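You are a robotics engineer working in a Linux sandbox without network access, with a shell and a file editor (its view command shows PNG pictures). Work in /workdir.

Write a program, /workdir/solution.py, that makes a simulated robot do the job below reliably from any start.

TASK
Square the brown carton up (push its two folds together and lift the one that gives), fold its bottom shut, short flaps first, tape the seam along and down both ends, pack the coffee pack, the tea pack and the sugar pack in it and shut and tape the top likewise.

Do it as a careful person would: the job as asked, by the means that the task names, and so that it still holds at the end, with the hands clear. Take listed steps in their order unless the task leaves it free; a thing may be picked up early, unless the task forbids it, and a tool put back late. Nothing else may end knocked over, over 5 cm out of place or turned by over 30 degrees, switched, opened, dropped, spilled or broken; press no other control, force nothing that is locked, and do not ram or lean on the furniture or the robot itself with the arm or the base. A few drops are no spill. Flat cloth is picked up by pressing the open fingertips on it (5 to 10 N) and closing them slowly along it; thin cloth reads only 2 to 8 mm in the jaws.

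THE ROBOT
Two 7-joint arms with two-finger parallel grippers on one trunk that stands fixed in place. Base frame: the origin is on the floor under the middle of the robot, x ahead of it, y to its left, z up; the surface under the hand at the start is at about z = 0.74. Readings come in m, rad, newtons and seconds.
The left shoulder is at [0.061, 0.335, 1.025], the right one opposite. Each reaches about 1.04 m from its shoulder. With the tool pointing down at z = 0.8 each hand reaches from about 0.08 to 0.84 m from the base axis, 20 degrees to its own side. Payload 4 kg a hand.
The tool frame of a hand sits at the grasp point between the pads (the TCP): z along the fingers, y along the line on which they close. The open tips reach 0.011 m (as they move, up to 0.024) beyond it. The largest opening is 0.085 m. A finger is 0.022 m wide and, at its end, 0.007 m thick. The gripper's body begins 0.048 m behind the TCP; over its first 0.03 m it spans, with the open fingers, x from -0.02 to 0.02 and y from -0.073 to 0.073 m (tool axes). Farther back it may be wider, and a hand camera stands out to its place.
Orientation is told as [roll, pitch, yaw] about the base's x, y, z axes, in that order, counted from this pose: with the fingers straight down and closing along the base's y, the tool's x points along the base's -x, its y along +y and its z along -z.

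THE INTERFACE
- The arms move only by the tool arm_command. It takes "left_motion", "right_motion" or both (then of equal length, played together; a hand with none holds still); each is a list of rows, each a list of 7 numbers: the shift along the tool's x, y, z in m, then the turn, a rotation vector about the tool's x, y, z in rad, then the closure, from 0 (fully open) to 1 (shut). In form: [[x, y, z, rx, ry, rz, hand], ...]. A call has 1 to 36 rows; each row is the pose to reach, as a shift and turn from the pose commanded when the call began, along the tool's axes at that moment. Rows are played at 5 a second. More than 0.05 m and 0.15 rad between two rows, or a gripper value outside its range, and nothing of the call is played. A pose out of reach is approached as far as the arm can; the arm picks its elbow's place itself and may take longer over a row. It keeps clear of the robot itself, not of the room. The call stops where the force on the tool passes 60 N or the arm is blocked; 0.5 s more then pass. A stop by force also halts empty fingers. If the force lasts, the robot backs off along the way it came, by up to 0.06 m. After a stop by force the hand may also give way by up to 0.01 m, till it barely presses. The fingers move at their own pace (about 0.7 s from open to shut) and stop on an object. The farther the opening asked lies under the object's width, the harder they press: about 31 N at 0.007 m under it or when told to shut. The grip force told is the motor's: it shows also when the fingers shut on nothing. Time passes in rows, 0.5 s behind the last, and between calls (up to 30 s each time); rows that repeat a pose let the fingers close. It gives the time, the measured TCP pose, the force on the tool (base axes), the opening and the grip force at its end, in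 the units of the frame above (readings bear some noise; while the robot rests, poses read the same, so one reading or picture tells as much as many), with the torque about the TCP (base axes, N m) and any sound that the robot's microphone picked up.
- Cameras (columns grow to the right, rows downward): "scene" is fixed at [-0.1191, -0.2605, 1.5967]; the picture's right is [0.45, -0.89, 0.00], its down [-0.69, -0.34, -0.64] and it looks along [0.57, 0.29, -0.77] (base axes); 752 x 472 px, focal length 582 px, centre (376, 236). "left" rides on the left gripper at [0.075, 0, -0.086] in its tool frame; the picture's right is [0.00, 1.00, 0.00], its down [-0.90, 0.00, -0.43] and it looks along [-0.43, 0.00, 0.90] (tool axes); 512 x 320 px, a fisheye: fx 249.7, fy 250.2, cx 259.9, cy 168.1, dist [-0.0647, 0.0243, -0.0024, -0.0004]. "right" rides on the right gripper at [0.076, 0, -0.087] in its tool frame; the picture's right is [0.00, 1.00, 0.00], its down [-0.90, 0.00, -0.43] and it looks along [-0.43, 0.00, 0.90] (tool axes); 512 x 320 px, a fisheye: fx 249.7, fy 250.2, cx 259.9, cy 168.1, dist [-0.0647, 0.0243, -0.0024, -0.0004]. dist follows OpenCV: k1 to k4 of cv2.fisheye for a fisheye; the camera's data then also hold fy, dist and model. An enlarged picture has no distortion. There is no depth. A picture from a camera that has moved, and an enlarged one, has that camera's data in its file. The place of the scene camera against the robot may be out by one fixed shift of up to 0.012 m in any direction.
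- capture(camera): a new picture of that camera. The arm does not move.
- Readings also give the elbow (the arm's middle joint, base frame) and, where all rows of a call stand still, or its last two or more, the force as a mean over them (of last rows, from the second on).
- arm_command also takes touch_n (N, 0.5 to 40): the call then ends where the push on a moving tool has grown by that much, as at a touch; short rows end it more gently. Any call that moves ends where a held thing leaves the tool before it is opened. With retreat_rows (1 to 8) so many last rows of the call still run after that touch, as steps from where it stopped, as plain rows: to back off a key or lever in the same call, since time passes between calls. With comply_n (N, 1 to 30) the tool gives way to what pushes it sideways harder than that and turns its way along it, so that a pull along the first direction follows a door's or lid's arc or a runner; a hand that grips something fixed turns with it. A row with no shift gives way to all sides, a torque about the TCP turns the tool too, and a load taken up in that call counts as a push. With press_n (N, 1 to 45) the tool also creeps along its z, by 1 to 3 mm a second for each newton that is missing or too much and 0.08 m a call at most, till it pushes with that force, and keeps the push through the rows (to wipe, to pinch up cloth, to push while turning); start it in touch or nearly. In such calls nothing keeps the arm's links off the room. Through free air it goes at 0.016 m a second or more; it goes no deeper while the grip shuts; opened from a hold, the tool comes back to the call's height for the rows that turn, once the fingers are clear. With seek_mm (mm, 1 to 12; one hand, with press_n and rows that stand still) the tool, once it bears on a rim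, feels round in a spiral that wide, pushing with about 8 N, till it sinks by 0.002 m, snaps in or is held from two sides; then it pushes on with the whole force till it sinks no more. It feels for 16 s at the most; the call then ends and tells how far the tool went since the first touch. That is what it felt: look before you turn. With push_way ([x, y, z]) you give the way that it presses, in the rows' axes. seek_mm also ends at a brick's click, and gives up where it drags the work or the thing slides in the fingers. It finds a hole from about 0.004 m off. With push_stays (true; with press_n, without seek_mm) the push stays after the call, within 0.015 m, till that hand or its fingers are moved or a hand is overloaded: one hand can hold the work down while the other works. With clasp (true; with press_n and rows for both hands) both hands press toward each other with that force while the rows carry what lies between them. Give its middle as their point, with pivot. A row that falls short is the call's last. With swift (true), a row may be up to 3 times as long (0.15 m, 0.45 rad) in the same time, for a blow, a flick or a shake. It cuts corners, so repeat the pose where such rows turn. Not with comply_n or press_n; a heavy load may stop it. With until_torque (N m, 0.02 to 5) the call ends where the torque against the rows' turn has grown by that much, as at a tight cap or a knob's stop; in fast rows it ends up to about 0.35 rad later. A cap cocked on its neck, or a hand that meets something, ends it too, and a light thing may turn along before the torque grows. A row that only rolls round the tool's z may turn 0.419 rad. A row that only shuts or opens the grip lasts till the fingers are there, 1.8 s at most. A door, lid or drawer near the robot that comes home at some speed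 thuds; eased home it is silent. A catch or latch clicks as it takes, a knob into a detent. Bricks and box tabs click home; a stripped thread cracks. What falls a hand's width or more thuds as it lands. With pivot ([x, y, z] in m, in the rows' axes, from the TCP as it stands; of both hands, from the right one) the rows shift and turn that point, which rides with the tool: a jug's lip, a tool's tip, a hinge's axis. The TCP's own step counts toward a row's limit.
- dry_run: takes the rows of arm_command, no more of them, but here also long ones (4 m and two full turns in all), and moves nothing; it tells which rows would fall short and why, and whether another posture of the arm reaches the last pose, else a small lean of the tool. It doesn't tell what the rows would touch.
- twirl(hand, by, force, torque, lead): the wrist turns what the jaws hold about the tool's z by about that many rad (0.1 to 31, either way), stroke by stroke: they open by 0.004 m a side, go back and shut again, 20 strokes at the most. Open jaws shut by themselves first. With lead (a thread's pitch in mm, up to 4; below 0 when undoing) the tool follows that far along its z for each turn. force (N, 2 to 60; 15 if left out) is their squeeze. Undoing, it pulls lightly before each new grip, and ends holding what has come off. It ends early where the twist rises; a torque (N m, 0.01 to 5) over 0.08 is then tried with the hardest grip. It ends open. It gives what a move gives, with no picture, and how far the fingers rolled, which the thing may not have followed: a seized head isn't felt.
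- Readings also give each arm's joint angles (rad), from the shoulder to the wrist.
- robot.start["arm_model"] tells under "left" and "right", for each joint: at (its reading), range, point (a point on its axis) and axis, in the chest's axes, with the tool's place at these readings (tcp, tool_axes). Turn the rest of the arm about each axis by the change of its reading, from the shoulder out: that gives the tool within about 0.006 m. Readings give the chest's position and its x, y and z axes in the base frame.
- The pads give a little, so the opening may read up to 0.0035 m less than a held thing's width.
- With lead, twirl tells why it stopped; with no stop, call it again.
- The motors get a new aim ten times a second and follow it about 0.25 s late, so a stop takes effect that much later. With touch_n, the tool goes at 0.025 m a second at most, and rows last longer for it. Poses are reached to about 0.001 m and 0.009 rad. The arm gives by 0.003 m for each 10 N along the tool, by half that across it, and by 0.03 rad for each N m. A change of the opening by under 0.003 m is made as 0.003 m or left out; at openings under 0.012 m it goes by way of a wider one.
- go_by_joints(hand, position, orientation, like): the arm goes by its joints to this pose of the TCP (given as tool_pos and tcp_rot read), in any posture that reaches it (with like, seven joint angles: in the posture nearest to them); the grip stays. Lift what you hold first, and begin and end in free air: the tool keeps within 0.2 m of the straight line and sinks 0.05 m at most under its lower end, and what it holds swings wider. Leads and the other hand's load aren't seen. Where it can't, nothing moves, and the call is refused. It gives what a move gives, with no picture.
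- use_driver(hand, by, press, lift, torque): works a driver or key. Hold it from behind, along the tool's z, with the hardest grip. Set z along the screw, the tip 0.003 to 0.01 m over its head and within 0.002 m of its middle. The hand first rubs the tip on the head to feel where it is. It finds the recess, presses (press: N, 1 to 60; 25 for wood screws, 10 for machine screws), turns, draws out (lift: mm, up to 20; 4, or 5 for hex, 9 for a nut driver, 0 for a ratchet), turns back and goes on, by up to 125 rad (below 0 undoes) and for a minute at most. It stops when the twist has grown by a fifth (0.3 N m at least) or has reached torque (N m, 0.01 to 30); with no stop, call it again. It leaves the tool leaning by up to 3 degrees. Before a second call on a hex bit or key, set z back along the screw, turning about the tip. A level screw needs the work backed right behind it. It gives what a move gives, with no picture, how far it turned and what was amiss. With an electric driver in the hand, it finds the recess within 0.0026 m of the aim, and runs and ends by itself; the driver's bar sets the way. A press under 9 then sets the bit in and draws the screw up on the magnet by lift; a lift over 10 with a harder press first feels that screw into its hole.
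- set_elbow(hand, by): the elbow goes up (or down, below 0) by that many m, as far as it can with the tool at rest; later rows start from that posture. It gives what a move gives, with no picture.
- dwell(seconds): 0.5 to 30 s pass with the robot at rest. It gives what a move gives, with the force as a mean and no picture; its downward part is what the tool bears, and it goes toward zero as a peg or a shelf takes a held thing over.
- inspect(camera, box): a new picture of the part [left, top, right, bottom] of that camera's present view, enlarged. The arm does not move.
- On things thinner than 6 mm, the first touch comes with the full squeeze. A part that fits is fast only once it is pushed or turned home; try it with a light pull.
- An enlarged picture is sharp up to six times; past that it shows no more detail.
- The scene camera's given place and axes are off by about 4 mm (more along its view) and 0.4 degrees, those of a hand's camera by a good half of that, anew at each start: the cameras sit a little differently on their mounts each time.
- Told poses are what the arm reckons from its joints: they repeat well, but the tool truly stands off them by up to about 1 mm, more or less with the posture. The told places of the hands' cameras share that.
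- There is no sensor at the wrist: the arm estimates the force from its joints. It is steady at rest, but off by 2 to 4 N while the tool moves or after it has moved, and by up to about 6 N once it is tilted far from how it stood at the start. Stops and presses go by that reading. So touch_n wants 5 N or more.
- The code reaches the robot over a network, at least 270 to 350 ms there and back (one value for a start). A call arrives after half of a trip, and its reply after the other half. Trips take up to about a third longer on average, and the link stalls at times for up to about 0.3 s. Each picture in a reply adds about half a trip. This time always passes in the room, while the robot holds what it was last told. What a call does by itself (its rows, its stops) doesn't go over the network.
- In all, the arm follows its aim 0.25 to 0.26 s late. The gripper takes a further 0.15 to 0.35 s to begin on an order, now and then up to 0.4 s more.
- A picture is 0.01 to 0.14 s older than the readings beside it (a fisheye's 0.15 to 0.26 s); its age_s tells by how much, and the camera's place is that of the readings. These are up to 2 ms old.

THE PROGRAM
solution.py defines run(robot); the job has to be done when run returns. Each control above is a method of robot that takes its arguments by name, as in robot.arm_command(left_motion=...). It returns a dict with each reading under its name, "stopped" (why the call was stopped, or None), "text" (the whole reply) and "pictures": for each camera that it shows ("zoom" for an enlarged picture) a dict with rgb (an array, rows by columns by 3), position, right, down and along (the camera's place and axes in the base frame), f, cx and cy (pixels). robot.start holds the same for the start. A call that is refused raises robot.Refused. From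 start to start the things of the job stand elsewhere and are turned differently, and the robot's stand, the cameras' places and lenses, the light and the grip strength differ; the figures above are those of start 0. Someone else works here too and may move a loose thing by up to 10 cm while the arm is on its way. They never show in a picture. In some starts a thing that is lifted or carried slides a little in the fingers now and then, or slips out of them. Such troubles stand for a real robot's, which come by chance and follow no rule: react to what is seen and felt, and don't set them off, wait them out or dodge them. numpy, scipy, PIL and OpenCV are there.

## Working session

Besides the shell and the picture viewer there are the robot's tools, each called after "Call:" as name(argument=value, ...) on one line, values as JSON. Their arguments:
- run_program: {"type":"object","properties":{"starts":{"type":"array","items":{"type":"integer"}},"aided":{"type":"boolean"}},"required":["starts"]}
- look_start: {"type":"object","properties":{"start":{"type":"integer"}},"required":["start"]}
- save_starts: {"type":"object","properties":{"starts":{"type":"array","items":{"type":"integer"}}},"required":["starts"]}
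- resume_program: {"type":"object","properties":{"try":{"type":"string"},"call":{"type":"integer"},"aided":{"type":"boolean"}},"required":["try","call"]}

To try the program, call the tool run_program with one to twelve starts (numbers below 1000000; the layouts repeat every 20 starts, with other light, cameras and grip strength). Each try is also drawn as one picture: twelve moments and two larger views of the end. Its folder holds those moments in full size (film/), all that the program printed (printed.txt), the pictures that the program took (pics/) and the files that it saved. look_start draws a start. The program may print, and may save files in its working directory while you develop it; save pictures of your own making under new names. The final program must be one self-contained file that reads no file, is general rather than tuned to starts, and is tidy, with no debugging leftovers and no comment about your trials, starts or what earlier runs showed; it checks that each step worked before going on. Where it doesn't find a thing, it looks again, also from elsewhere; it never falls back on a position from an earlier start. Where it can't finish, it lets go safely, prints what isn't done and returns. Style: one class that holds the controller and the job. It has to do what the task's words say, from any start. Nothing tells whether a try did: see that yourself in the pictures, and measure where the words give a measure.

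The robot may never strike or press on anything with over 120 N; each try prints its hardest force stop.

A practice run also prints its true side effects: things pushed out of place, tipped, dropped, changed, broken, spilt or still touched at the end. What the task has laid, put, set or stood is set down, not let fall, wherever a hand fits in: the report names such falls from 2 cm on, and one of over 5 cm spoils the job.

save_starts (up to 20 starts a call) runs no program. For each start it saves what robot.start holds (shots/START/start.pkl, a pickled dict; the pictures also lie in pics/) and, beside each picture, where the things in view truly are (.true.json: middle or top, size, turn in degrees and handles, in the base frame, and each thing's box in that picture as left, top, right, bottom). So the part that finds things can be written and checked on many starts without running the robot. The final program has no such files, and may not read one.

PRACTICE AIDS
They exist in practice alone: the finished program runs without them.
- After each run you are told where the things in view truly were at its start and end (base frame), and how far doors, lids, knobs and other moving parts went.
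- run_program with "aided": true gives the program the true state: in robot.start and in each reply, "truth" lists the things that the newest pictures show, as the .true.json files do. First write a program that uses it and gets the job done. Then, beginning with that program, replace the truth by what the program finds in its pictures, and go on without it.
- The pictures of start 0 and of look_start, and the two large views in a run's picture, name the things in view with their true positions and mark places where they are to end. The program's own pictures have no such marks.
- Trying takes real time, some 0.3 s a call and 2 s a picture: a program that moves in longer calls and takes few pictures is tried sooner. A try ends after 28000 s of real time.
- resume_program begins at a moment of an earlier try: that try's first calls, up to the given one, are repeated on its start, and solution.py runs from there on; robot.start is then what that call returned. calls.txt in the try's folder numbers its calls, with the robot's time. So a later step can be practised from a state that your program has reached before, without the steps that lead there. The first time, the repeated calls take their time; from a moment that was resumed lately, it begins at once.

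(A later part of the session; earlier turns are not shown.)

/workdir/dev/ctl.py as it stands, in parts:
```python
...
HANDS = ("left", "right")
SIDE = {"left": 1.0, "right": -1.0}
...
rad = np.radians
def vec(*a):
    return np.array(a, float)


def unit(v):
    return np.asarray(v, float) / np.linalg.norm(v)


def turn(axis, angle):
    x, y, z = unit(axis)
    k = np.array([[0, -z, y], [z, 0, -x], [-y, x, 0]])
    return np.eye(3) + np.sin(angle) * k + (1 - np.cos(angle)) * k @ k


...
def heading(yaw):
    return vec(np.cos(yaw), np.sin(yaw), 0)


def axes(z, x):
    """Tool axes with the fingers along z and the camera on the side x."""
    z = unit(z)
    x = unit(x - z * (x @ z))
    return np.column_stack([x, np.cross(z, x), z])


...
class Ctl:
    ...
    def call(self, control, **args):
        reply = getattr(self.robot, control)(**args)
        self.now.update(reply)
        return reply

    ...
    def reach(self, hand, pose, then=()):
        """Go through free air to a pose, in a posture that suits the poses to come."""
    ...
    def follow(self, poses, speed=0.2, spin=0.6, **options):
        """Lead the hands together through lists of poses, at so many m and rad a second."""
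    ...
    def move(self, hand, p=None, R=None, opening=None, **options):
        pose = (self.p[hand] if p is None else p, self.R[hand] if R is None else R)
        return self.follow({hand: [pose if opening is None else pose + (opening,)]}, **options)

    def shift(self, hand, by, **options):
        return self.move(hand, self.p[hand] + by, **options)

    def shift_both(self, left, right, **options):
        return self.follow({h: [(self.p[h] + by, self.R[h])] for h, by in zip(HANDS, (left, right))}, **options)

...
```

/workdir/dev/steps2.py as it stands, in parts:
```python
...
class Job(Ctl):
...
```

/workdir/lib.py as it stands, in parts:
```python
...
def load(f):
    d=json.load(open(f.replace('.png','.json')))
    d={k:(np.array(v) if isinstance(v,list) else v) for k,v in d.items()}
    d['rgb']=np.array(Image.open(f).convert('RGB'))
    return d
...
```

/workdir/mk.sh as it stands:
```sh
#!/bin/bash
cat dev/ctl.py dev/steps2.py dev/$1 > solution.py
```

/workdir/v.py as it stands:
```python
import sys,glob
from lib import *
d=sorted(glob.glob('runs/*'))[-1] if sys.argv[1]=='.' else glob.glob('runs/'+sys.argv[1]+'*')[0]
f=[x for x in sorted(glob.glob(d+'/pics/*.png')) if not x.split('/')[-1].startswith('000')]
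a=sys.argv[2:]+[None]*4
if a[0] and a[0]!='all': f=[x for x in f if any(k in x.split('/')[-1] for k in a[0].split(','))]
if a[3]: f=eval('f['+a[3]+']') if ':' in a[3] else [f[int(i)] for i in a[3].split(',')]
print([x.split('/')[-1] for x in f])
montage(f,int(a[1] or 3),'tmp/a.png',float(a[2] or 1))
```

Call:
resume_program(try="033_start5", call=298, aided=true)

```text
start 5: the program ran to its end; ended at 991 s after 87 calls; force stops 0; side effects: none; picture: runs/034_start5/film.png
truly, at the start (base frame, m): brown carton middle [0.446, -0.056, 0.742], turned -76.0 degrees; coffee pack middle [0.324, 0.219, 0.76], turned 125.0 degrees; brown carton inside top [0.403, -0.067, 0.813], turned -76.0 degrees; tea pack middle [0.453, 0.131, 0.759], turned -40.0 degrees; sugar pack middle [0.668, 0.156, 0.756], turned 117.0 degrees; brown carton back wall middle [0.48, -0.191, 0.751], turned to 178.0 degrees (shut 90.0, open 0.0); brown carton back top flap middle [0.564, -0.17, 0.751], turned to 0.0 degrees (shut 90.0, open 0.0); brown carton back bottom flap middle [0.396, -0.212, 0.751], turned to 0.0 degrees (shut 90.0, open 0.0); brown carton front top flap middle [0.53, -0.035, 0.742], turned to 0.0 degrees (shut 90.0, open 0.0); carton leaflet middle [0.766, -0.149, 0.873], turned -92.0 degrees; brown carton left wall middle [0.438, -0.026, 0.748], turned to 2.0 degrees (shut 90.0, open 0.0); red tape gun middle [0.457, -0.407, 0.769], turned 0.0 degrees; brown carton left top flap middle [0.518, -0.006, 0.748], turned to 0.0 degrees (shut 90.0, open 0.0); brown carton front bottom flap middle [0.362, -0.077, 0.742], turned to 0.0 degrees (shut 90.0, open 0.0); brown carton left bottom flap middle [0.359, -0.047, 0.748], turned to 0.0 degrees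 (shut 90.0, open 0.0); serving board middle [0.48, 0.465, 0.748], turned -90.0 degrees
truly, at the end (base frame, m): brown carton middle [0.454, -0.051, 0.792], turned 179.0 degrees; coffee pack middle [0.5, 0.021, 0.767], turned 0.0 degrees; tea pack middle [0.538, 0.228, 0.759], turned 12.0 degrees; sugar pack middle [0.407, 0.021, 0.791], turned 0.0 degrees; brown carton back top flap middle [0.454, 0.057, 0.843], turned to 89.9 degrees (shut 90.0, open 0.0); red tape gun middle [0.46, -0.409, 0.769], turned 0.0 degrees; brown carton back wall middle [0.454, 0.093, 0.792], turned to 90.6 degrees (shut 90.0, open 0.0); brown carton right top flap middle [0.388, 0.022, 0.839], turned to 89.7 degrees (shut 90.0, open 0.0); brown carton front top flap middle [0.454, -0.015, 0.843], turned to 90.0 degrees (shut 90.0, open 0.0); serving board middle [0.48, 0.465, 0.748], turned -90.0 degrees; brown carton left top flap middle [0.52, 0.02, 0.839], turned to 89.7 degrees (shut 90.0, open 0.0); brown carton right wall middle [0.352, 0.023, 0.792], turned to 89.4 degrees (shut 90.0, open 0.0)
truly, parts that move: brown carton back wall turns from 90 (shut) to 0 (open) degrees: 178 at the start, 90.6 to 178 on the way, 90.6 at the end; brown carton back top flap turns from 90 (shut) to 0 (open) degrees: 0 at the start, 0 to 90.3 on the way, 89.9 at the end; brown carton back bottom flap turns from 90 (shut) to 0 (open) degrees: 0 at the start, 0 to 90.1 on the way, 90 at the end; brown carton front top flap turns from 90 (shut) to 0 (open) degrees: 0 at the start, -1.1 to 90 on the way, 90 at the end; brown carton left wall turns from 90 (shut) to 0 (open) degrees: 2 at the start, 2 to 89.4 on the way, 89.4 at the end; brown carton left top flap turns from 90 (shut) to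 0 (open) degrees: 0 at the start, -0.3 to 99.8 on the way, 89.7 at the end; brown carton front bottom flap turns from 90 (shut) to 0 (open) degrees: 0 at the start, 0 to 90.2 on the way, 90 at the end; brown carton left bottom flap turns from 90 (shut) to 0 (open) degrees: 0 at the start, 0 to 89.9 on the way, 89.7 at the end
 [0.2, 0.0, 2.0] [4.3, 0.5, 2.7] 0.38 0.0221
   ! heard: rip, rip
(-0.09, np.float64(0.0054)) [-1.0, 0.2, 2.1] [4.6, 1.0, 4.2] 0.42 0.0221
   ! heard: snap
cut [0.3, 0.2, 0.0] [2.7, 0.9, -3.8] 0.22 0.0221
down t845 |r [0.4263, -0.4271, 0.7707] F[1.5, -1.2, 1.2] w0.0221
   btf=90 bw=91 fbf=90 ftf=90 ltf=90 lw=89 rbf=90 rtf=90 rw=89 [[0.453, 0.094, 0.792], 0.0, 90]
clasp t865 |l [0.4549, 0.1074, 0.8309] F[1.2, 10.3, -1.9] w0.0598 |r [0.4549, -0.0648, 0.8314] F[2.9, -10.4, 1.2] w0.0609
   btf=90 bw=91 ftf=90 ltf=90 lw=89 rbf=90 rtf=90 rw=89 [[0.383, 0.02, 0.792], 89.0, 90]
clasp t885 |l [0.4547, 0.1364, 0.8327] F[-0.2, 8.6, 2.1] w0.0598 |r [0.454, -0.0941, 0.8321] F[2.0, -9.2, 2.6] w0.0609
   btf=90 bw=91 ftf=90 ltf=90 lw=89 rbf=90 rtf=90 rw=89 [[0.454, -0.05, 0.792], 179.0, 90]
{'name': 'brown carton', 'centre': [0.454, -0.05, 0.792], 'size': [0.2, 0.101, 0.004], 'yaw': 179.0, 'tilt': 90, 'foot_top_z': [0.742, 0.843]}
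[{'name': 'red tape gun', 'centre': [0.459, -0.41, 0.769], 'size': [0.307, 0.125, 0.058], 'yaw': 0.0, 'tilt': 0, 'foot_top_z': [0.74, 0.798], 'handles': [[0.366, -0.427, 0.769]]}]
hold t916 |l [0.3962, 0.0211, 0.8656] F[-1.0, 3.4, 10.9] w0.0612
   btf=90 bw=91 ftf=90 ltf=90 lw=89 rbf=90 rtf=90 rw=89 [[0.454, -0.05, 0.792], 179.0, 90]
grip t921 |r [0.4262, -0.4267, 0.7699] F[1.4, -0.7, -0.2] w0.0221
   q [1.1, 0.5, 0.1, 2.1, 0.7, 0.5, -1.6] [-0.4, 0.9, -0.1, 1.8, -1.2, 1.7, -0.5]
ready [0.3, -0.1, 0.3] [1.6, 0.9, -2.9] 0.18 0.0221
   q [1.1, 0.5, 0.1, 2.1, 0.7, 0.5, -1.6] [-0.0, 1.1, -0.2, 1.4, -1.5, 1.4, -0.6]
   ! heard: rip
on [3.3, -1.1, 1.5] [9.0, 1.0, -4.7] -0.8 0.0221
   ! heard: snap, rip, rip
wall [2.5, -1.6, 1.6] [7.2, 0.1, -4.2] -0.49 0.0224
   ! heard: rip
corner [0.1, 0.2, 0.5] [2.0, -0.7, -4.1] 0.26 0.0221
(0.06, 0.008) [-0.6, 0.4, 0.6] [3.0, -1.5, -3.7] 0.27 0.0221
   ! heard: rip
(0.03, np.float64(0.0062)) [0.4, 0.2, 2.0] [3.4, -0.3, 3.6] 0.38 0.0221
   stop stopped in row 3 (left hand): the held thing left the tool; the commanded pose is now the measured one
(-0.01, np.float64(0.0062)) [0.3, 0.1, 2.0] [3.8, 0.3, -0.5] 0.2 0.0221
   ! heard: rip, rip
(-0.05, np.float64(0.0052)) [-0.1, 0.3, 2.9] [5.7, 0.7, 2.6] 0.35 0.0221
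   ! heard: rip
(-0.09, np.float64(0.0049)) [0.5, 0.7, 3.0] [5.5, 0.2, 4.1] 0.43 0.0221
   ! heard: snap
cut [0.3, 0.0, 2.1] [1.5, -1.2, -4.1] 0.06 0.0221
down t974 |r [0.4264, -0.4265, 0.7719] F[1.9, -1.8, -1.4] w0.0221
   btf=90 bw=91 ftf=90 ltf=90 lw=89 rbf=90 rtf=90 rw=89 [[0.454, -0.051, 0.792], 179.0, 90]
```

View /workdir/runs/034_start5/film.png

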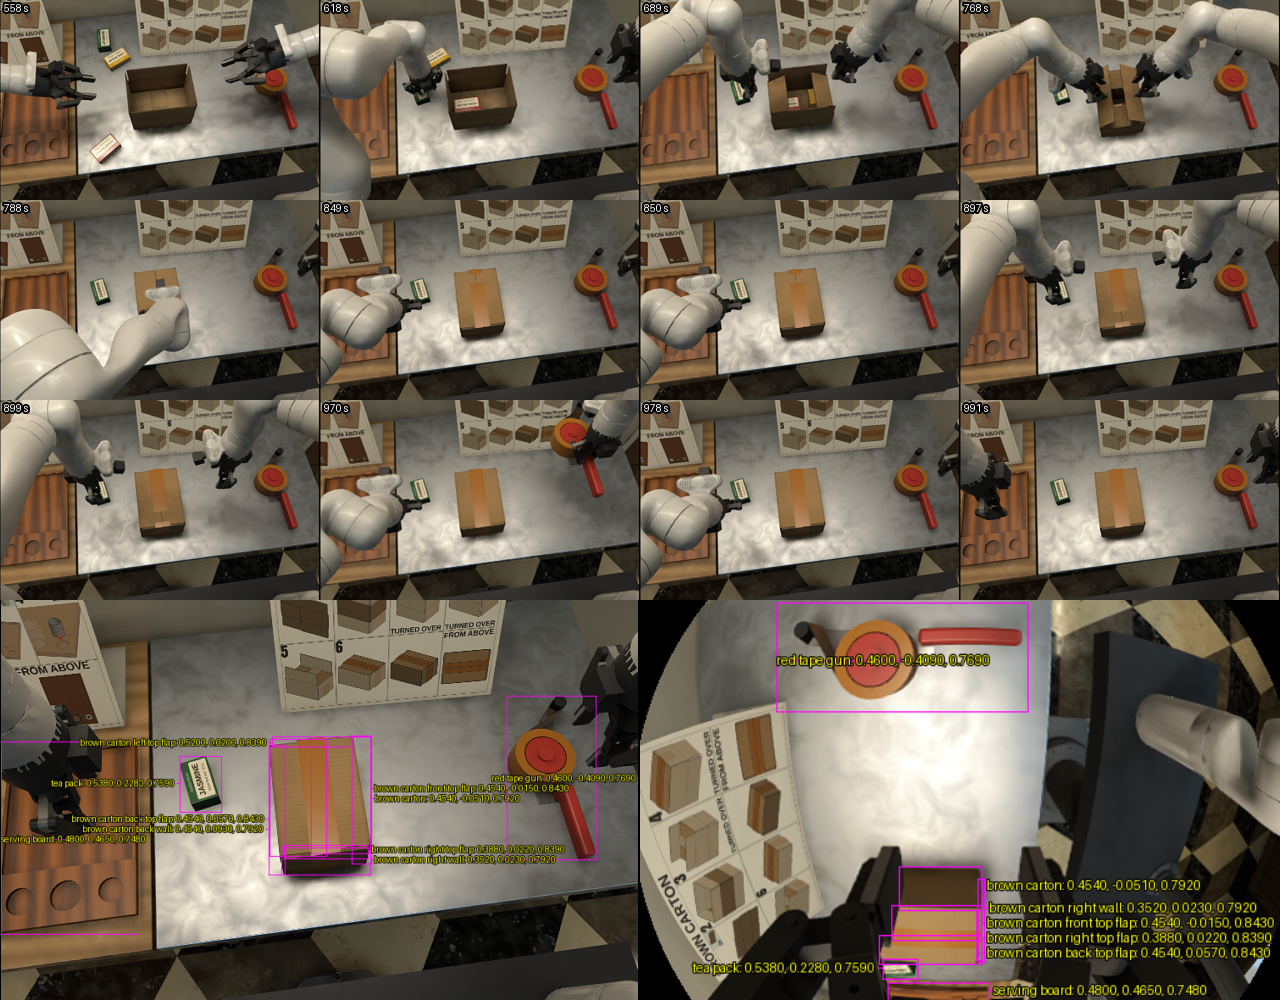

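```bash
cd /workdir && cat runs/033_start5/printed.txt | head -60; head -30 runs/034_start5/printed.txt; ls runs/033_start5 runs/033_start5/pics
```

```text
reach left [ 0.4  0.   0.1  2.1 -0.   1.   0.7] 0.59 
pack t583 |l [0.3239, 0.219, 0.7764] F[-0.4, 1.2, 0.5] w0.0513
in t590 |l [0.4532, 0.0641, 0.7991] F[0.6, 1.6, -1.5] w0.0513
   stop touch
down t592 |l [0.4533, 0.0642, 0.7838] F[-0.4, 1.0, -0.3] w0.0513
[0.4535 0.064  0.7835]
   bbf=90 bw=91 fbf=90 lbf=90 lw=89 rbf=90 rw=89 [[0.525, 0.018, 0.792], -90.0, 90]
pack t610 |l [0.7603, 0.2009, 0.7742] F[0.4, 1.2, 0.2] w0.0493
in t620 |l [0.4535, -0.0307, 0.797] F[0.5, 1.0, -1.8] w0.0493
   stop touch
down t622 |l [0.4538, -0.0311, 0.7818] F[0.8, 1.0, 1.1] w0.0493
[ 0.4535 -0.031   0.7815]
   bbf=90 bw=91 fbf=90 lbf=90 lw=89 rbf=90 rw=89 [[0.525, 0.017, 0.792], -91.0, 90]
pack t639 |l [0.6684, 0.1559, 0.7681] F[0.9, 1.8, -0.4] w0.0541
in t648 |l [0.4533, 0.0182, 0.8301] F[1.3, 3.0, -2.0] w0.0541
   stop touch
down t650 |l [0.4534, 0.0183, 0.8148] F[0.3, 0.8, -1.5] w0.0541
[0.4535 0.018  0.8155]
   bbf=90 bw=91 fbf=90 lbf=90 lw=89 rbf=90 rw=89 [[0.525, 0.017, 0.792], -91.0, 90]
short t670 |l [0.4542, 0.0719, 0.8594] F[1.1, 2.1, 3.0] w0.0 |r [0.4544, -0.0353, 0.8594] F[1.2, -1.2, 6.5] w0.0
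   bbf=90 bw=91 fbf=90 lbf=90 ltf=100 lw=89 rbf=90 rtf=100 rw=89 [[0.526, 0.017, 0.792], -91.0, 90]
clasp t707 |l [0.4539, 0.1332, 0.8326] F[0.2, 8.0, 0.4] w0.0609 |r [0.4531, -0.0973, 0.832] F[2.5, -8.7, 0.7] w0.0605
   bbf=90 bw=91 fbf=90 lbf=90 ltf=58 lw=89 rbf=90 rtf=59 rw=89 [[0.453, 0.091, 0.792], -1.0, 90]
pin t747 |l [0.4535, 0.0448, 0.8572] F[1.4, 0.0, 4.2] w0.0857
   bbf=90 bw=91 fbf=90 lbf=90 ltf=85 lw=89 rbf=90 rtf=85 rw=89 [[0.453, 0.091, 0.792], -1.0, 90]
   stop touch
pin t750 |l [0.4535, 0.0446, 0.8369] F[-0.2, 1.8, 4.0] w0.0857
   bbf=90 bw=91 fbf=90 lbf=90 ltf=105 lw=89 rbf=90 rtf=106 rw=89 [[0.453, 0.091, 0.792], -1.0, 90]
right t755 |l [0.454, 0.0461, 0.8369] F[0.1, 3.5, 3.9] w0.0857 |r [0.4546, -0.0197, 0.8702] F[1.2, -3.9, 10.2] w0.0405
   bbf=90 btf=89 bw=91 fbf=90 lbf=90 ltf=105 lw=89 rbf=90 rtf=106 rw=89 [[0.454, 0.093, 0.792], 0.0, 90]
left t762 |l [0.4547, 0.0575, 0.8689] F[-1.1, 6.6, 10.3] w0.0405 |r [0.4546, -0.0194, 0.8696] F[1.9, -3.7, 9.4] w0.0405
   bbf=90 btf=90 bw=91 fbf=90 ftf=90 lbf=90 ltf=90 lw=89 rbf=90 rtf=90 rw=89 [[0.454, 0.093, 0.792], 0.0, 90]
   bbf=90 btf=52 bw=91 fbf=90 ftf=51 lbf=90 ltf=87 lw=89 rbf=90 rtf=87 rw=89 [[0.454, 0.093, 0.792], 0.0, 90]
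{'name': 'brown carton', 'centre': [0.454, 0.095, 0.792], 'size': [0.2, 0.101, 0.004], 'yaw': 0.0, 'tilt': 90, 'foot_top_z': [0.742, 0.843]}
[{'name': 'red tape gun', 'centre': [0.459, -0.409, 0.769], 'size': [0.307, 0.125, 0.058], 'yaw': 0.0, 'tilt': 0, 'foot_top_z': [0.74, 0.798], 'handles': [[0.365, -0.426, 0.769]]}]
hold t788 |l [0.3971, 0.0197, 0.8656] F[1.6, 1.4, 9.9] w0.0619
   bbf=90 btf=89 bw=91 fbf=90 ftf=89 lbf=90 ltf=90 lw=89 rbf=90 rtf=90 rw=89 [[0.454, 0.095, 0.792], 0.0, 90]
grip t793 |r [0.4265, -0.4269, 0.7704] F[4.0, -1.5, 0.5] w0.0221
   q [1.1, 0.5, 0.1, 2.1, 0.7, 0.5, -1.6] [-0.4, 0.9, -0.1, 1.8, -1.2, 1.7, -0.5]
ready [0.2, -0.2, -0.3] [2.7, 0.1, -3.9] 0.25 0.0221
   q [1.1, 0.5, 0.1, 2.1, 0.7, 0.5, -1.6] [-0.0, 1.1, -0.2, 1.4, -1.5, 1.4, -0.6]
   ! heard: rip
on [3.5, -1.4, 1.2] [8.2, -0.4, -5.2] -0.65 0.0221
   ! heard: snap, rip, rip
wall [2.4, -0.9, 1.6] [6.4, 0.3, -2.5] -0.59 0.0224
   ! heard: rip
corner [-0.1, -0.1, 0.3] [2.7, 0.3, -4.3] 0.25 0.0221
(0.06, 0.008) [-0.4, -0.5, 0.1] [4.1, -1.4, -3.9] 0.23 0.0221
   ! heard: snap, rip
(0.03, np.float64(0.0061)) [-0.2, 0.4, 1.6] [4.4, 0.9, 2.4] 0.3 0.0221
   ! heard: rip
(-0.01, np.float64(0.0058)) [-0.1, 0.1, 1.6] [5.0, 1.5, 2.9] 0.32 0.0221
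   ! heard: rip
(-0.05, np.float64(0.0057)) [0.2, 0.0, 2.0] [4.3, 0.5, 2.7] 0.38 0.0221
   ! heard: rip, rip
(-0.09, np.float64(0.0054)) [-1.0, 0.2, 2.1] [4.6, 1.0, 4.2] 0.42 0.0221
   ! heard: snap
cut [0.3, 0.2, 0.0] [2.7, 0.9, -3.8] 0.22 0.0221
down t845 |r [0.4263, -0.4271, 0.7707] F[1.5, -1.2, 1.2] w0.0221
   btf=90 bw=91 fbf=90 ftf=90 ltf=90 lw=89 rbf=90 rtf=90 rw=89 [[0.453, 0.094, 0.792], 0.0, 90]
clasp t865 |l [0.4549, 0.1074, 0.8309] F[1.2, 10.3, -1.9] w0.0598 |r [0.4549, -0.0648, 0.8314] F[2.9, -10.4, 1.2] w0.0609
   btf=90 bw=91 ftf=90 ltf=90 lw=89 rbf=90 rtf=90 rw=89 [[0.383, 0.02, 0.792], 89.0, 90]
clasp t885 |l [0.4547, 0.1364, 0.8327] F[-0.2, 8.6, 2.1] w0.0598 |r [0.454, -0.0941, 0.8321] F[2.0, -9.2, 2.6] w0.0609
runs/033_start5:
calls.txt
film
film.png
pics
printed.txt
solution.py

runs/033_start5/pics:
262_zoom.json
262_zoom.png
271_left.json
271_left.png
276_left.json
276_left.png
277_scene.json
277_scene.png
284_left.json
284_left.png
289_left.json
289_left.png
290_scene.json
290_scene.png
297_left.json
297_left.png
302_left.json
302_left.png
303_scene.json
303_scene.png
304_scene.json
304_scene.png
305_zoom.json
305_zoom.png
312_scene.json
312_scene.png
326_scene.json
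326_scene.png
327_scene.json
327_scene.png
328_zoom.json
328_zoom.png
334_scene.json
334_scene.png
336_scene.json
336_scene.png
339_scene.json
339_scene.png
342_scene.json
342_scene.png
346_scene.json
346_scene.png
347_scene.json
347_scene.png
348_zoom.json
348_zoom.png
```

```bash
cd /workdir && tail -5 runs/033_start5/calls.txt | cut -c1-200; sed -n 213,250p runs/033_start5/calls.txt | cut -c1-160; cat runs/034_start5/calls.txt | sed -n '232,246p;296,301p' | cut -c1-160
```

```text
294 769.7 s arm_command
295 772.2 s arm_command
296 772.5 s capture
297 773.0 s capture
298 773.5 s inspect
213 557.7 s capture
214 558.1 s inspect
215 570.0 s go_by_joints
216 576.1 s go_by_joints
217 577.7 s arm_command
218 579.3 s arm_command
219 581.1 s arm_command
220 582.7 s arm_command
221 586.7 s arm_command
222 587.0 s capture
223 590.4 s arm_command
224 592.4 s arm_command
225 593.8 s arm_command
226 596.8 s arm_command
227 597.1 s capture
228 597.5 s capture
229 603.1 s go_by_joints
230 604.7 s arm_command
231 606.8 s arm_command
232 608.6 s arm_command
233 610.4 s arm_command
234 616.6 s arm_command
235 617.0 s capture
236 620.5 s arm_command
237 622.5 s arm_command
238 623.9 s arm_command
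239 626.8 s arm_command
240 627.1 s capture
241 627.6 s capture
242 631.9 s go_by_joints
243 633.5 s arm_command
244 635.7 s arm_command
245 637.5 s arm_command
246 639.1 s arm_command
247 644.4 s arm_command
248 644.8 s capture
249 647.5 s arm_command
250 649.6 s arm_command
232 608.5 s arm_command
233 610.3 s arm_command
234 614.0 s arm_command
235 614.4 s capture
236 618.2 s arm_command
237 619.5 s arm_command
238 620.9 s arm_command
239 623.8 s arm_command
240 624.1 s capture
241 624.5 s capture
242 631.5 s go_by_joints
243 633.1 s arm_command
244 634.9 s arm_command
245 636.7 s arm_command
246 638.3 s arm_command
296 770.7 s capture
297 771.2 s capture
298 771.7 s inspect
299 772.2 s capture
300 778.0 s go_by_joints
301 779.2 s arm_command
```

View /workdir/runs/033_start5/film.png

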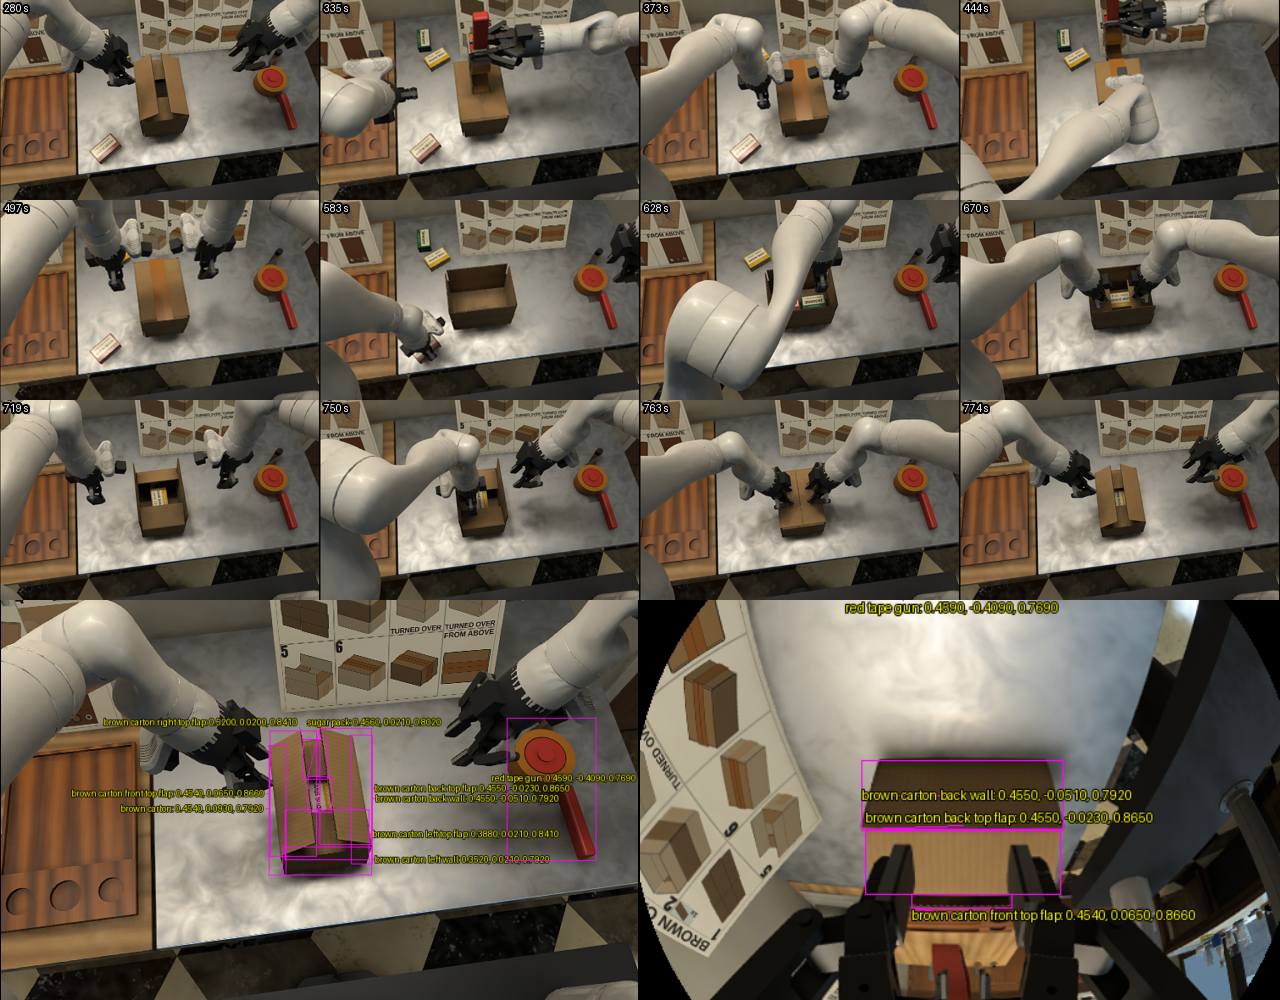

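```bash
cd /workdir && python3 v.py . zoom 2 0.9
```

```text
['354_zoom.png', '387_zoom.png', '406_zoom.png', '439_zoom.png', '443_zoom.png']
```

View /workdir/tmp/a.png

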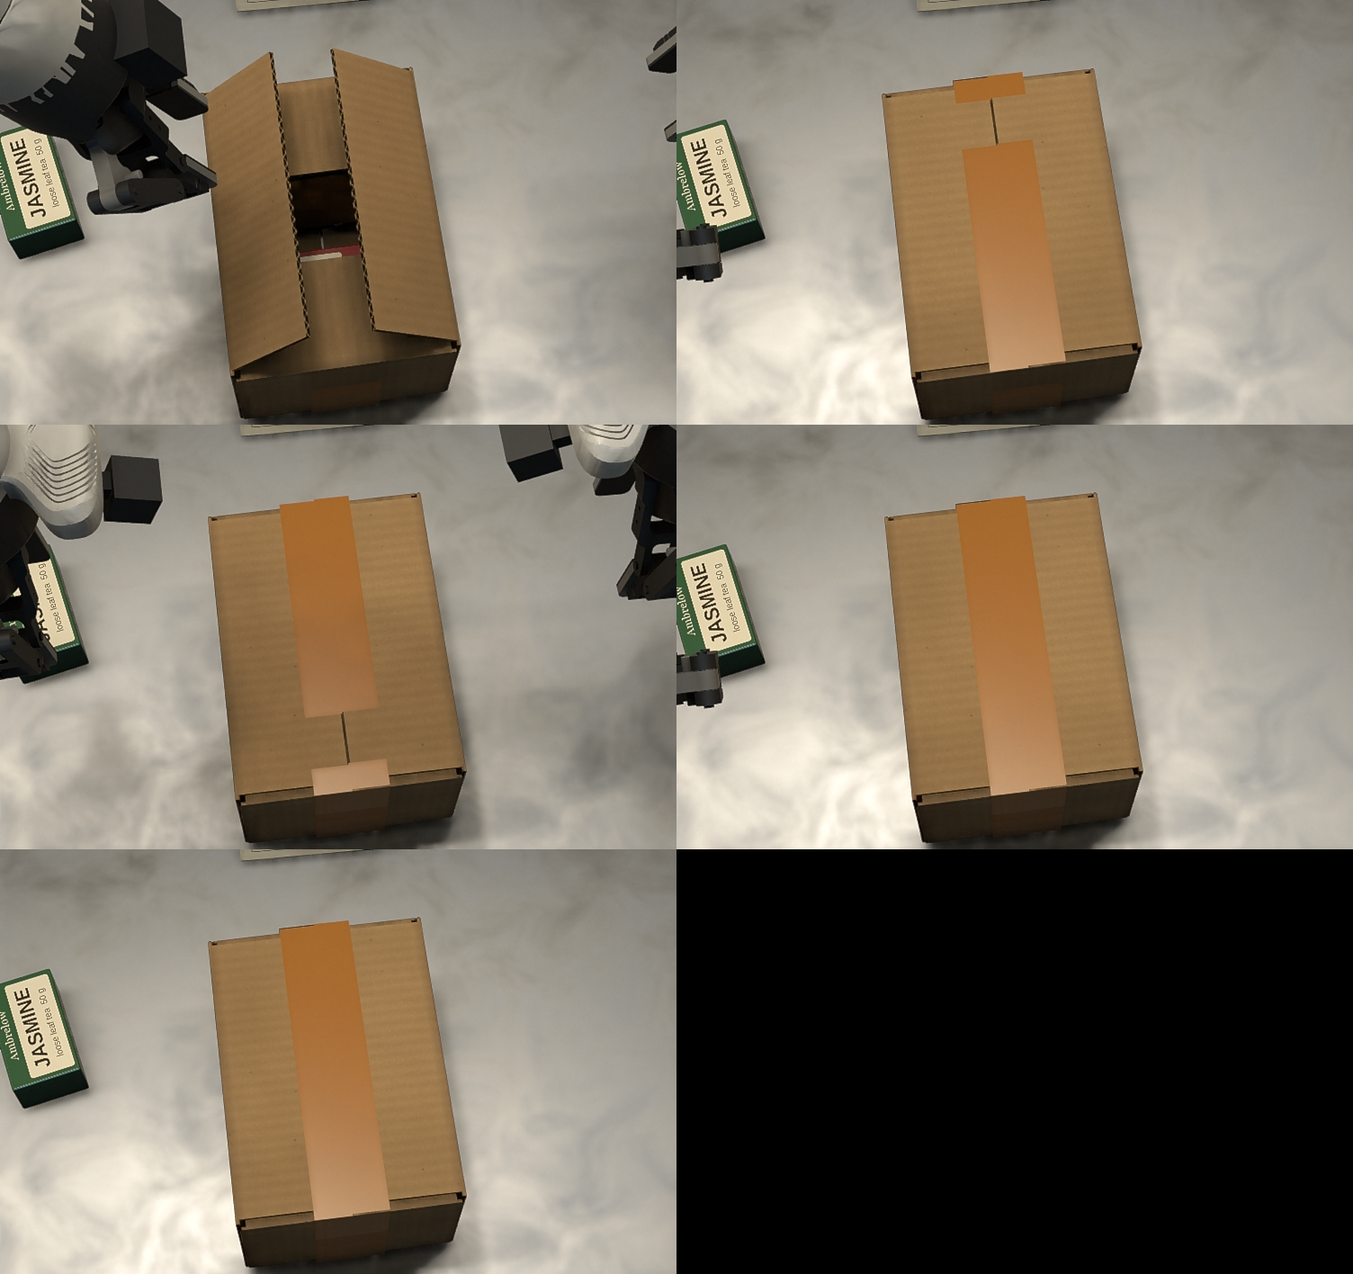

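```bash
cd /workdir
cat > tmp/t5.py <<'EOF'
import pickle, numpy as np
for n in range(20):
    s=pickle.load(open(f'shots/{n}/start.pkl','rb'))
    c=s['pictures']['scene']
    print(n,np.round(s['left_tool_pos'],2),np.round(s['left_tcp_rot'],1),np.round(s['right_tool_pos'],2),np.round(s['right_tcp_rot'],1),np.round(c['position'],2),np.round(c['along'],2),round(c['f']))
print({k:(type(v).__name__ if k=='rgb' else v) for k,v in s['pictures']['left'].items()}); print(s.keys())
EOF
./t tmp/t5.py; grep -n "heard" runs/032_start5/printed.txt | head -30
```

```text
0 [0.59 0.5  0.98] [0. 0. 0.] [ 0.45 -0.09  1.07] [ 0.  0. -0.] [-0.12 -0.26  1.6 ] [ 0.57  0.29 -0.77] 582
1 [0.53 0.12 1.02] [0. 0. 0.] [ 0.45 -0.31  1.08] [0. 0. 0.] [0.09 0.28 1.57] [ 0.34 -0.44 -0.83] 504
2 [0.48 0.26 1.01] [-0.  0.  0.] [ 0.45 -0.1   1.07] [ 0. -0. -0.] [ 0.43 -0.55  1.5 ] [ 0.15  0.61 -0.78] 648
3 [0.45 0.08 1.07] [0. 0. 0.] [ 0.49 -0.39  1.  ] [0. 0. 0.] [-0.01 -0.98  2.19] [ 0.33  0.47 -0.82] 648
4 [0.53 0.12 1.01] [0. 0. 0.] [ 0.52 -0.3   1.  ] [ 0. -0.  0.] [ 0.12 -0.86  1.78] [ 0.29  0.56 -0.78] 648
5 [0.48 0.26 1.04] [0. 0. 0.] [ 0.51 -0.19  1.02] [ 0. -0.  0.] [0.11 0.07 1.66] [ 0.37 -0.05 -0.93] 631
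6 [0.42 0.18 1.07] [ 0. -0. -0.] [ 0.5  -0.21  1.01] [-0. -0.  0.] [ 0.25 -0.67  1.47] [ 0.34  0.6  -0.73] 648
7 [0.5  0.2  1.04] [0. 0. 0.] [ 0.54 -0.32  0.98] [0. 0. 0.] [ 0.38 -0.72  1.4 ] [ 0.14  0.71 -0.7 ] 638
8 [0.48 0.26 1.02] [0. 0. 0.] [ 0.52 -0.17  0.98] [0. 0. 0.] [ 0.37 -0.62  1.46] [ 0.17  0.62 -0.77] 648
9 [0.55 0.3  0.99] [ 0. -0.  0.] [ 0.43 -0.15  1.05] [0. 0. 0.] [0.13 0.52 1.49] [ 0.37 -0.63 -0.68] 648
10 [0.52 0.16 0.99] [0. 0. 0.] [ 0.48 -0.25  1.02] [0. 0. 0.] [ 0.15 -0.74  1.38] [ 0.44  0.64 -0.63] 648
11 [0.52 0.16 1.01] [0. 0. 0.] [ 0.55 -0.29  0.98] [0. 0. 0.] [0.35 0.06 1.65] [ 0.32 -0.19 -0.93] 559
12 [0.48 0.26 1.02] [ 0. -0.  0.] [ 0.5  -0.22  1.07] [ 0. -0.  0.] [-0.36 -1.35  2.28] [ 0.41  0.62 -0.66] 648
13 [0.5  0.22 1.02] [0. 0. 0.] [ 0.43 -0.15  1.07] [ 0. -0.  0.] [ 0.09 -0.94  1.57] [ 0.36  0.72 -0.59] 648
14 [0.51 0.19 1.02] [0. 0. 0.] [ 0.49 -0.23  0.99] [ 0. -0.  0.] [-0.    0.34  1.49] [ 0.54 -0.43 -0.72] 648
15 [0.44 0.12 1.05] [ 0.  0. -0.] [ 0.51 -0.37  1.03] [ 0. -0.  0.] [ 0.05 -0.75  1.5 ] [ 0.53  0.54 -0.66] 648
16 [0.51 0.19 1.05] [0. 0. 0.] [ 0.43 -0.17  1.07] [0. 0. 0.] [ 0.09 -0.64  1.39] [ 0.47  0.64 -0.61] 626
17 [0.5  0.21 1.05] [ 0. -0.  0.] [ 0.44 -0.12  1.04] [0. 0. 0.] [ 0.22 -0.97  1.57] [ 0.27  0.75 -0.61] 648
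18 [0.54 0.09 0.97] [0. 0. 0.] [ 0.46 -0.29  1.02] [ 0. -0. -0.] [0.11 0.35 1.52] [ 0.32 -0.53 -0.79] 507
19 [0.46 0.28 1.04] [-0.  0.  0.] [ 0.5  -0.22  1.01] [0. 0. 0.] [ 0.29 -0.65  1.46] [ 0.33  0.64 -0.7 ] 648
{'position': array([0.3875, 0.2824, 1.1307]), 'right': array([-0.0025,  1.    , -0.0015]), 'down': array([0.9033, 0.0028, 0.4292]), 'along': array([ 4.292e-01, -2.000e-04, -9.033e-01]), 'f': 249.7, 'cx': 259.9, 'cy': 168.1, 'fy': 250.2, 'dist': array([-0.0647,  0.0243, -0.0024, -0.0004]), 'model': 'fisheye', 'age_s': 0.23, 'rgb': 'ndarray'}
dict_keys(['stopped', 'text', 'time', 'left_tool_pos', 'left_tcp_rot', 'left_force', 'left_ft_torque', 'left_gripper_width', 'left_grip_force', 'left_joint angles', 'left_elbow', 'right_tool_pos', 'right_tcp_rot', 'right_force', 'right_ft_torque', 'right_gripper_width', 'right_grip_force', 'right_joint angles', 'right_elbow', 'chest position', 'chest axes', 'pictures', 'arm_model'])
8:   ! heard: rip, rip
12:   ! heard: rip, rip
15:   ! heard: rip
17:   ! heard: rip, rip
19:   ! heard: rip
21:   ! heard: snap
36:   ! heard: rip, rip
38:   ! heard: rip
40:   ! heard: rip
42:   ! heard: rip
44:   ! heard: rip
46:   ! heard: rip, rip
48:   ! heard: rip
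50:   ! heard: snap
```

```bash
cd /workdir && cat > dev/r.py <<'EOF'
import pickle
def run(robot):
    j=Job(robot); log=[]; T={}
    def cap(h,tag):
        r=j.call('capture',camera=h)
        t={x['name']:x for x in r.get('truth',[])}
        log.append((tag,h,r['pictures'][h],t)); T.update(t)
    j.follow({h:[(vec(*j.p[h][:2],1.14),j.R[h])] for h in HANDS})
    for h,y in (('left',0.36),('right',-0.22)):
        j.reach(h,(vec(0.45,y,1.14),axes(-Z,SIDE[h]*Y)))
    for h in HANDS: cap(h,'survey')
    j.shift_both(-0.27*Y,-0.3*Y)
    for h in HANDS: cap(h,'survey')
    g=T['red tape gun']; yaw=rad(g['yaw']); at=np.array(g['handles'][0])+0.061*heading(yaw)
    j.reach('right',(at+0.28*Z,axes(-Z,heading(yaw))))
    j.move('right',at+0.17*Z); cap('right','gun')
    j.shift('right',0.2*Z)
    for n in ('coffee pack','tea pack','sugar pack'):
        p=np.array(T[n]['centre']); yaw=rad(T[n]['yaw'])
        out=unit(vec(p[0]-0.06,p[1]-0.335,0)); d=heading(yaw); d=-d if d@out>0 else d
        lean=np.interp(np.hypot(p[0]-0.06,p[1]-0.335),[0.62,0.76],[0,15])
        R=turn(np.cross(out,Z),rad(lean))@axes(-Z,d)
        j.reach('left',(p-0.3*R[:,2],R)); j.move('left',p-0.16*R[:,2]); cap('left',n); j.move('left',p-0.3*R[:,2])
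    pickle.dump(log,open('log.pkl','wb'))
EOF
./mk.sh r.py
```

```text
(no output)
```

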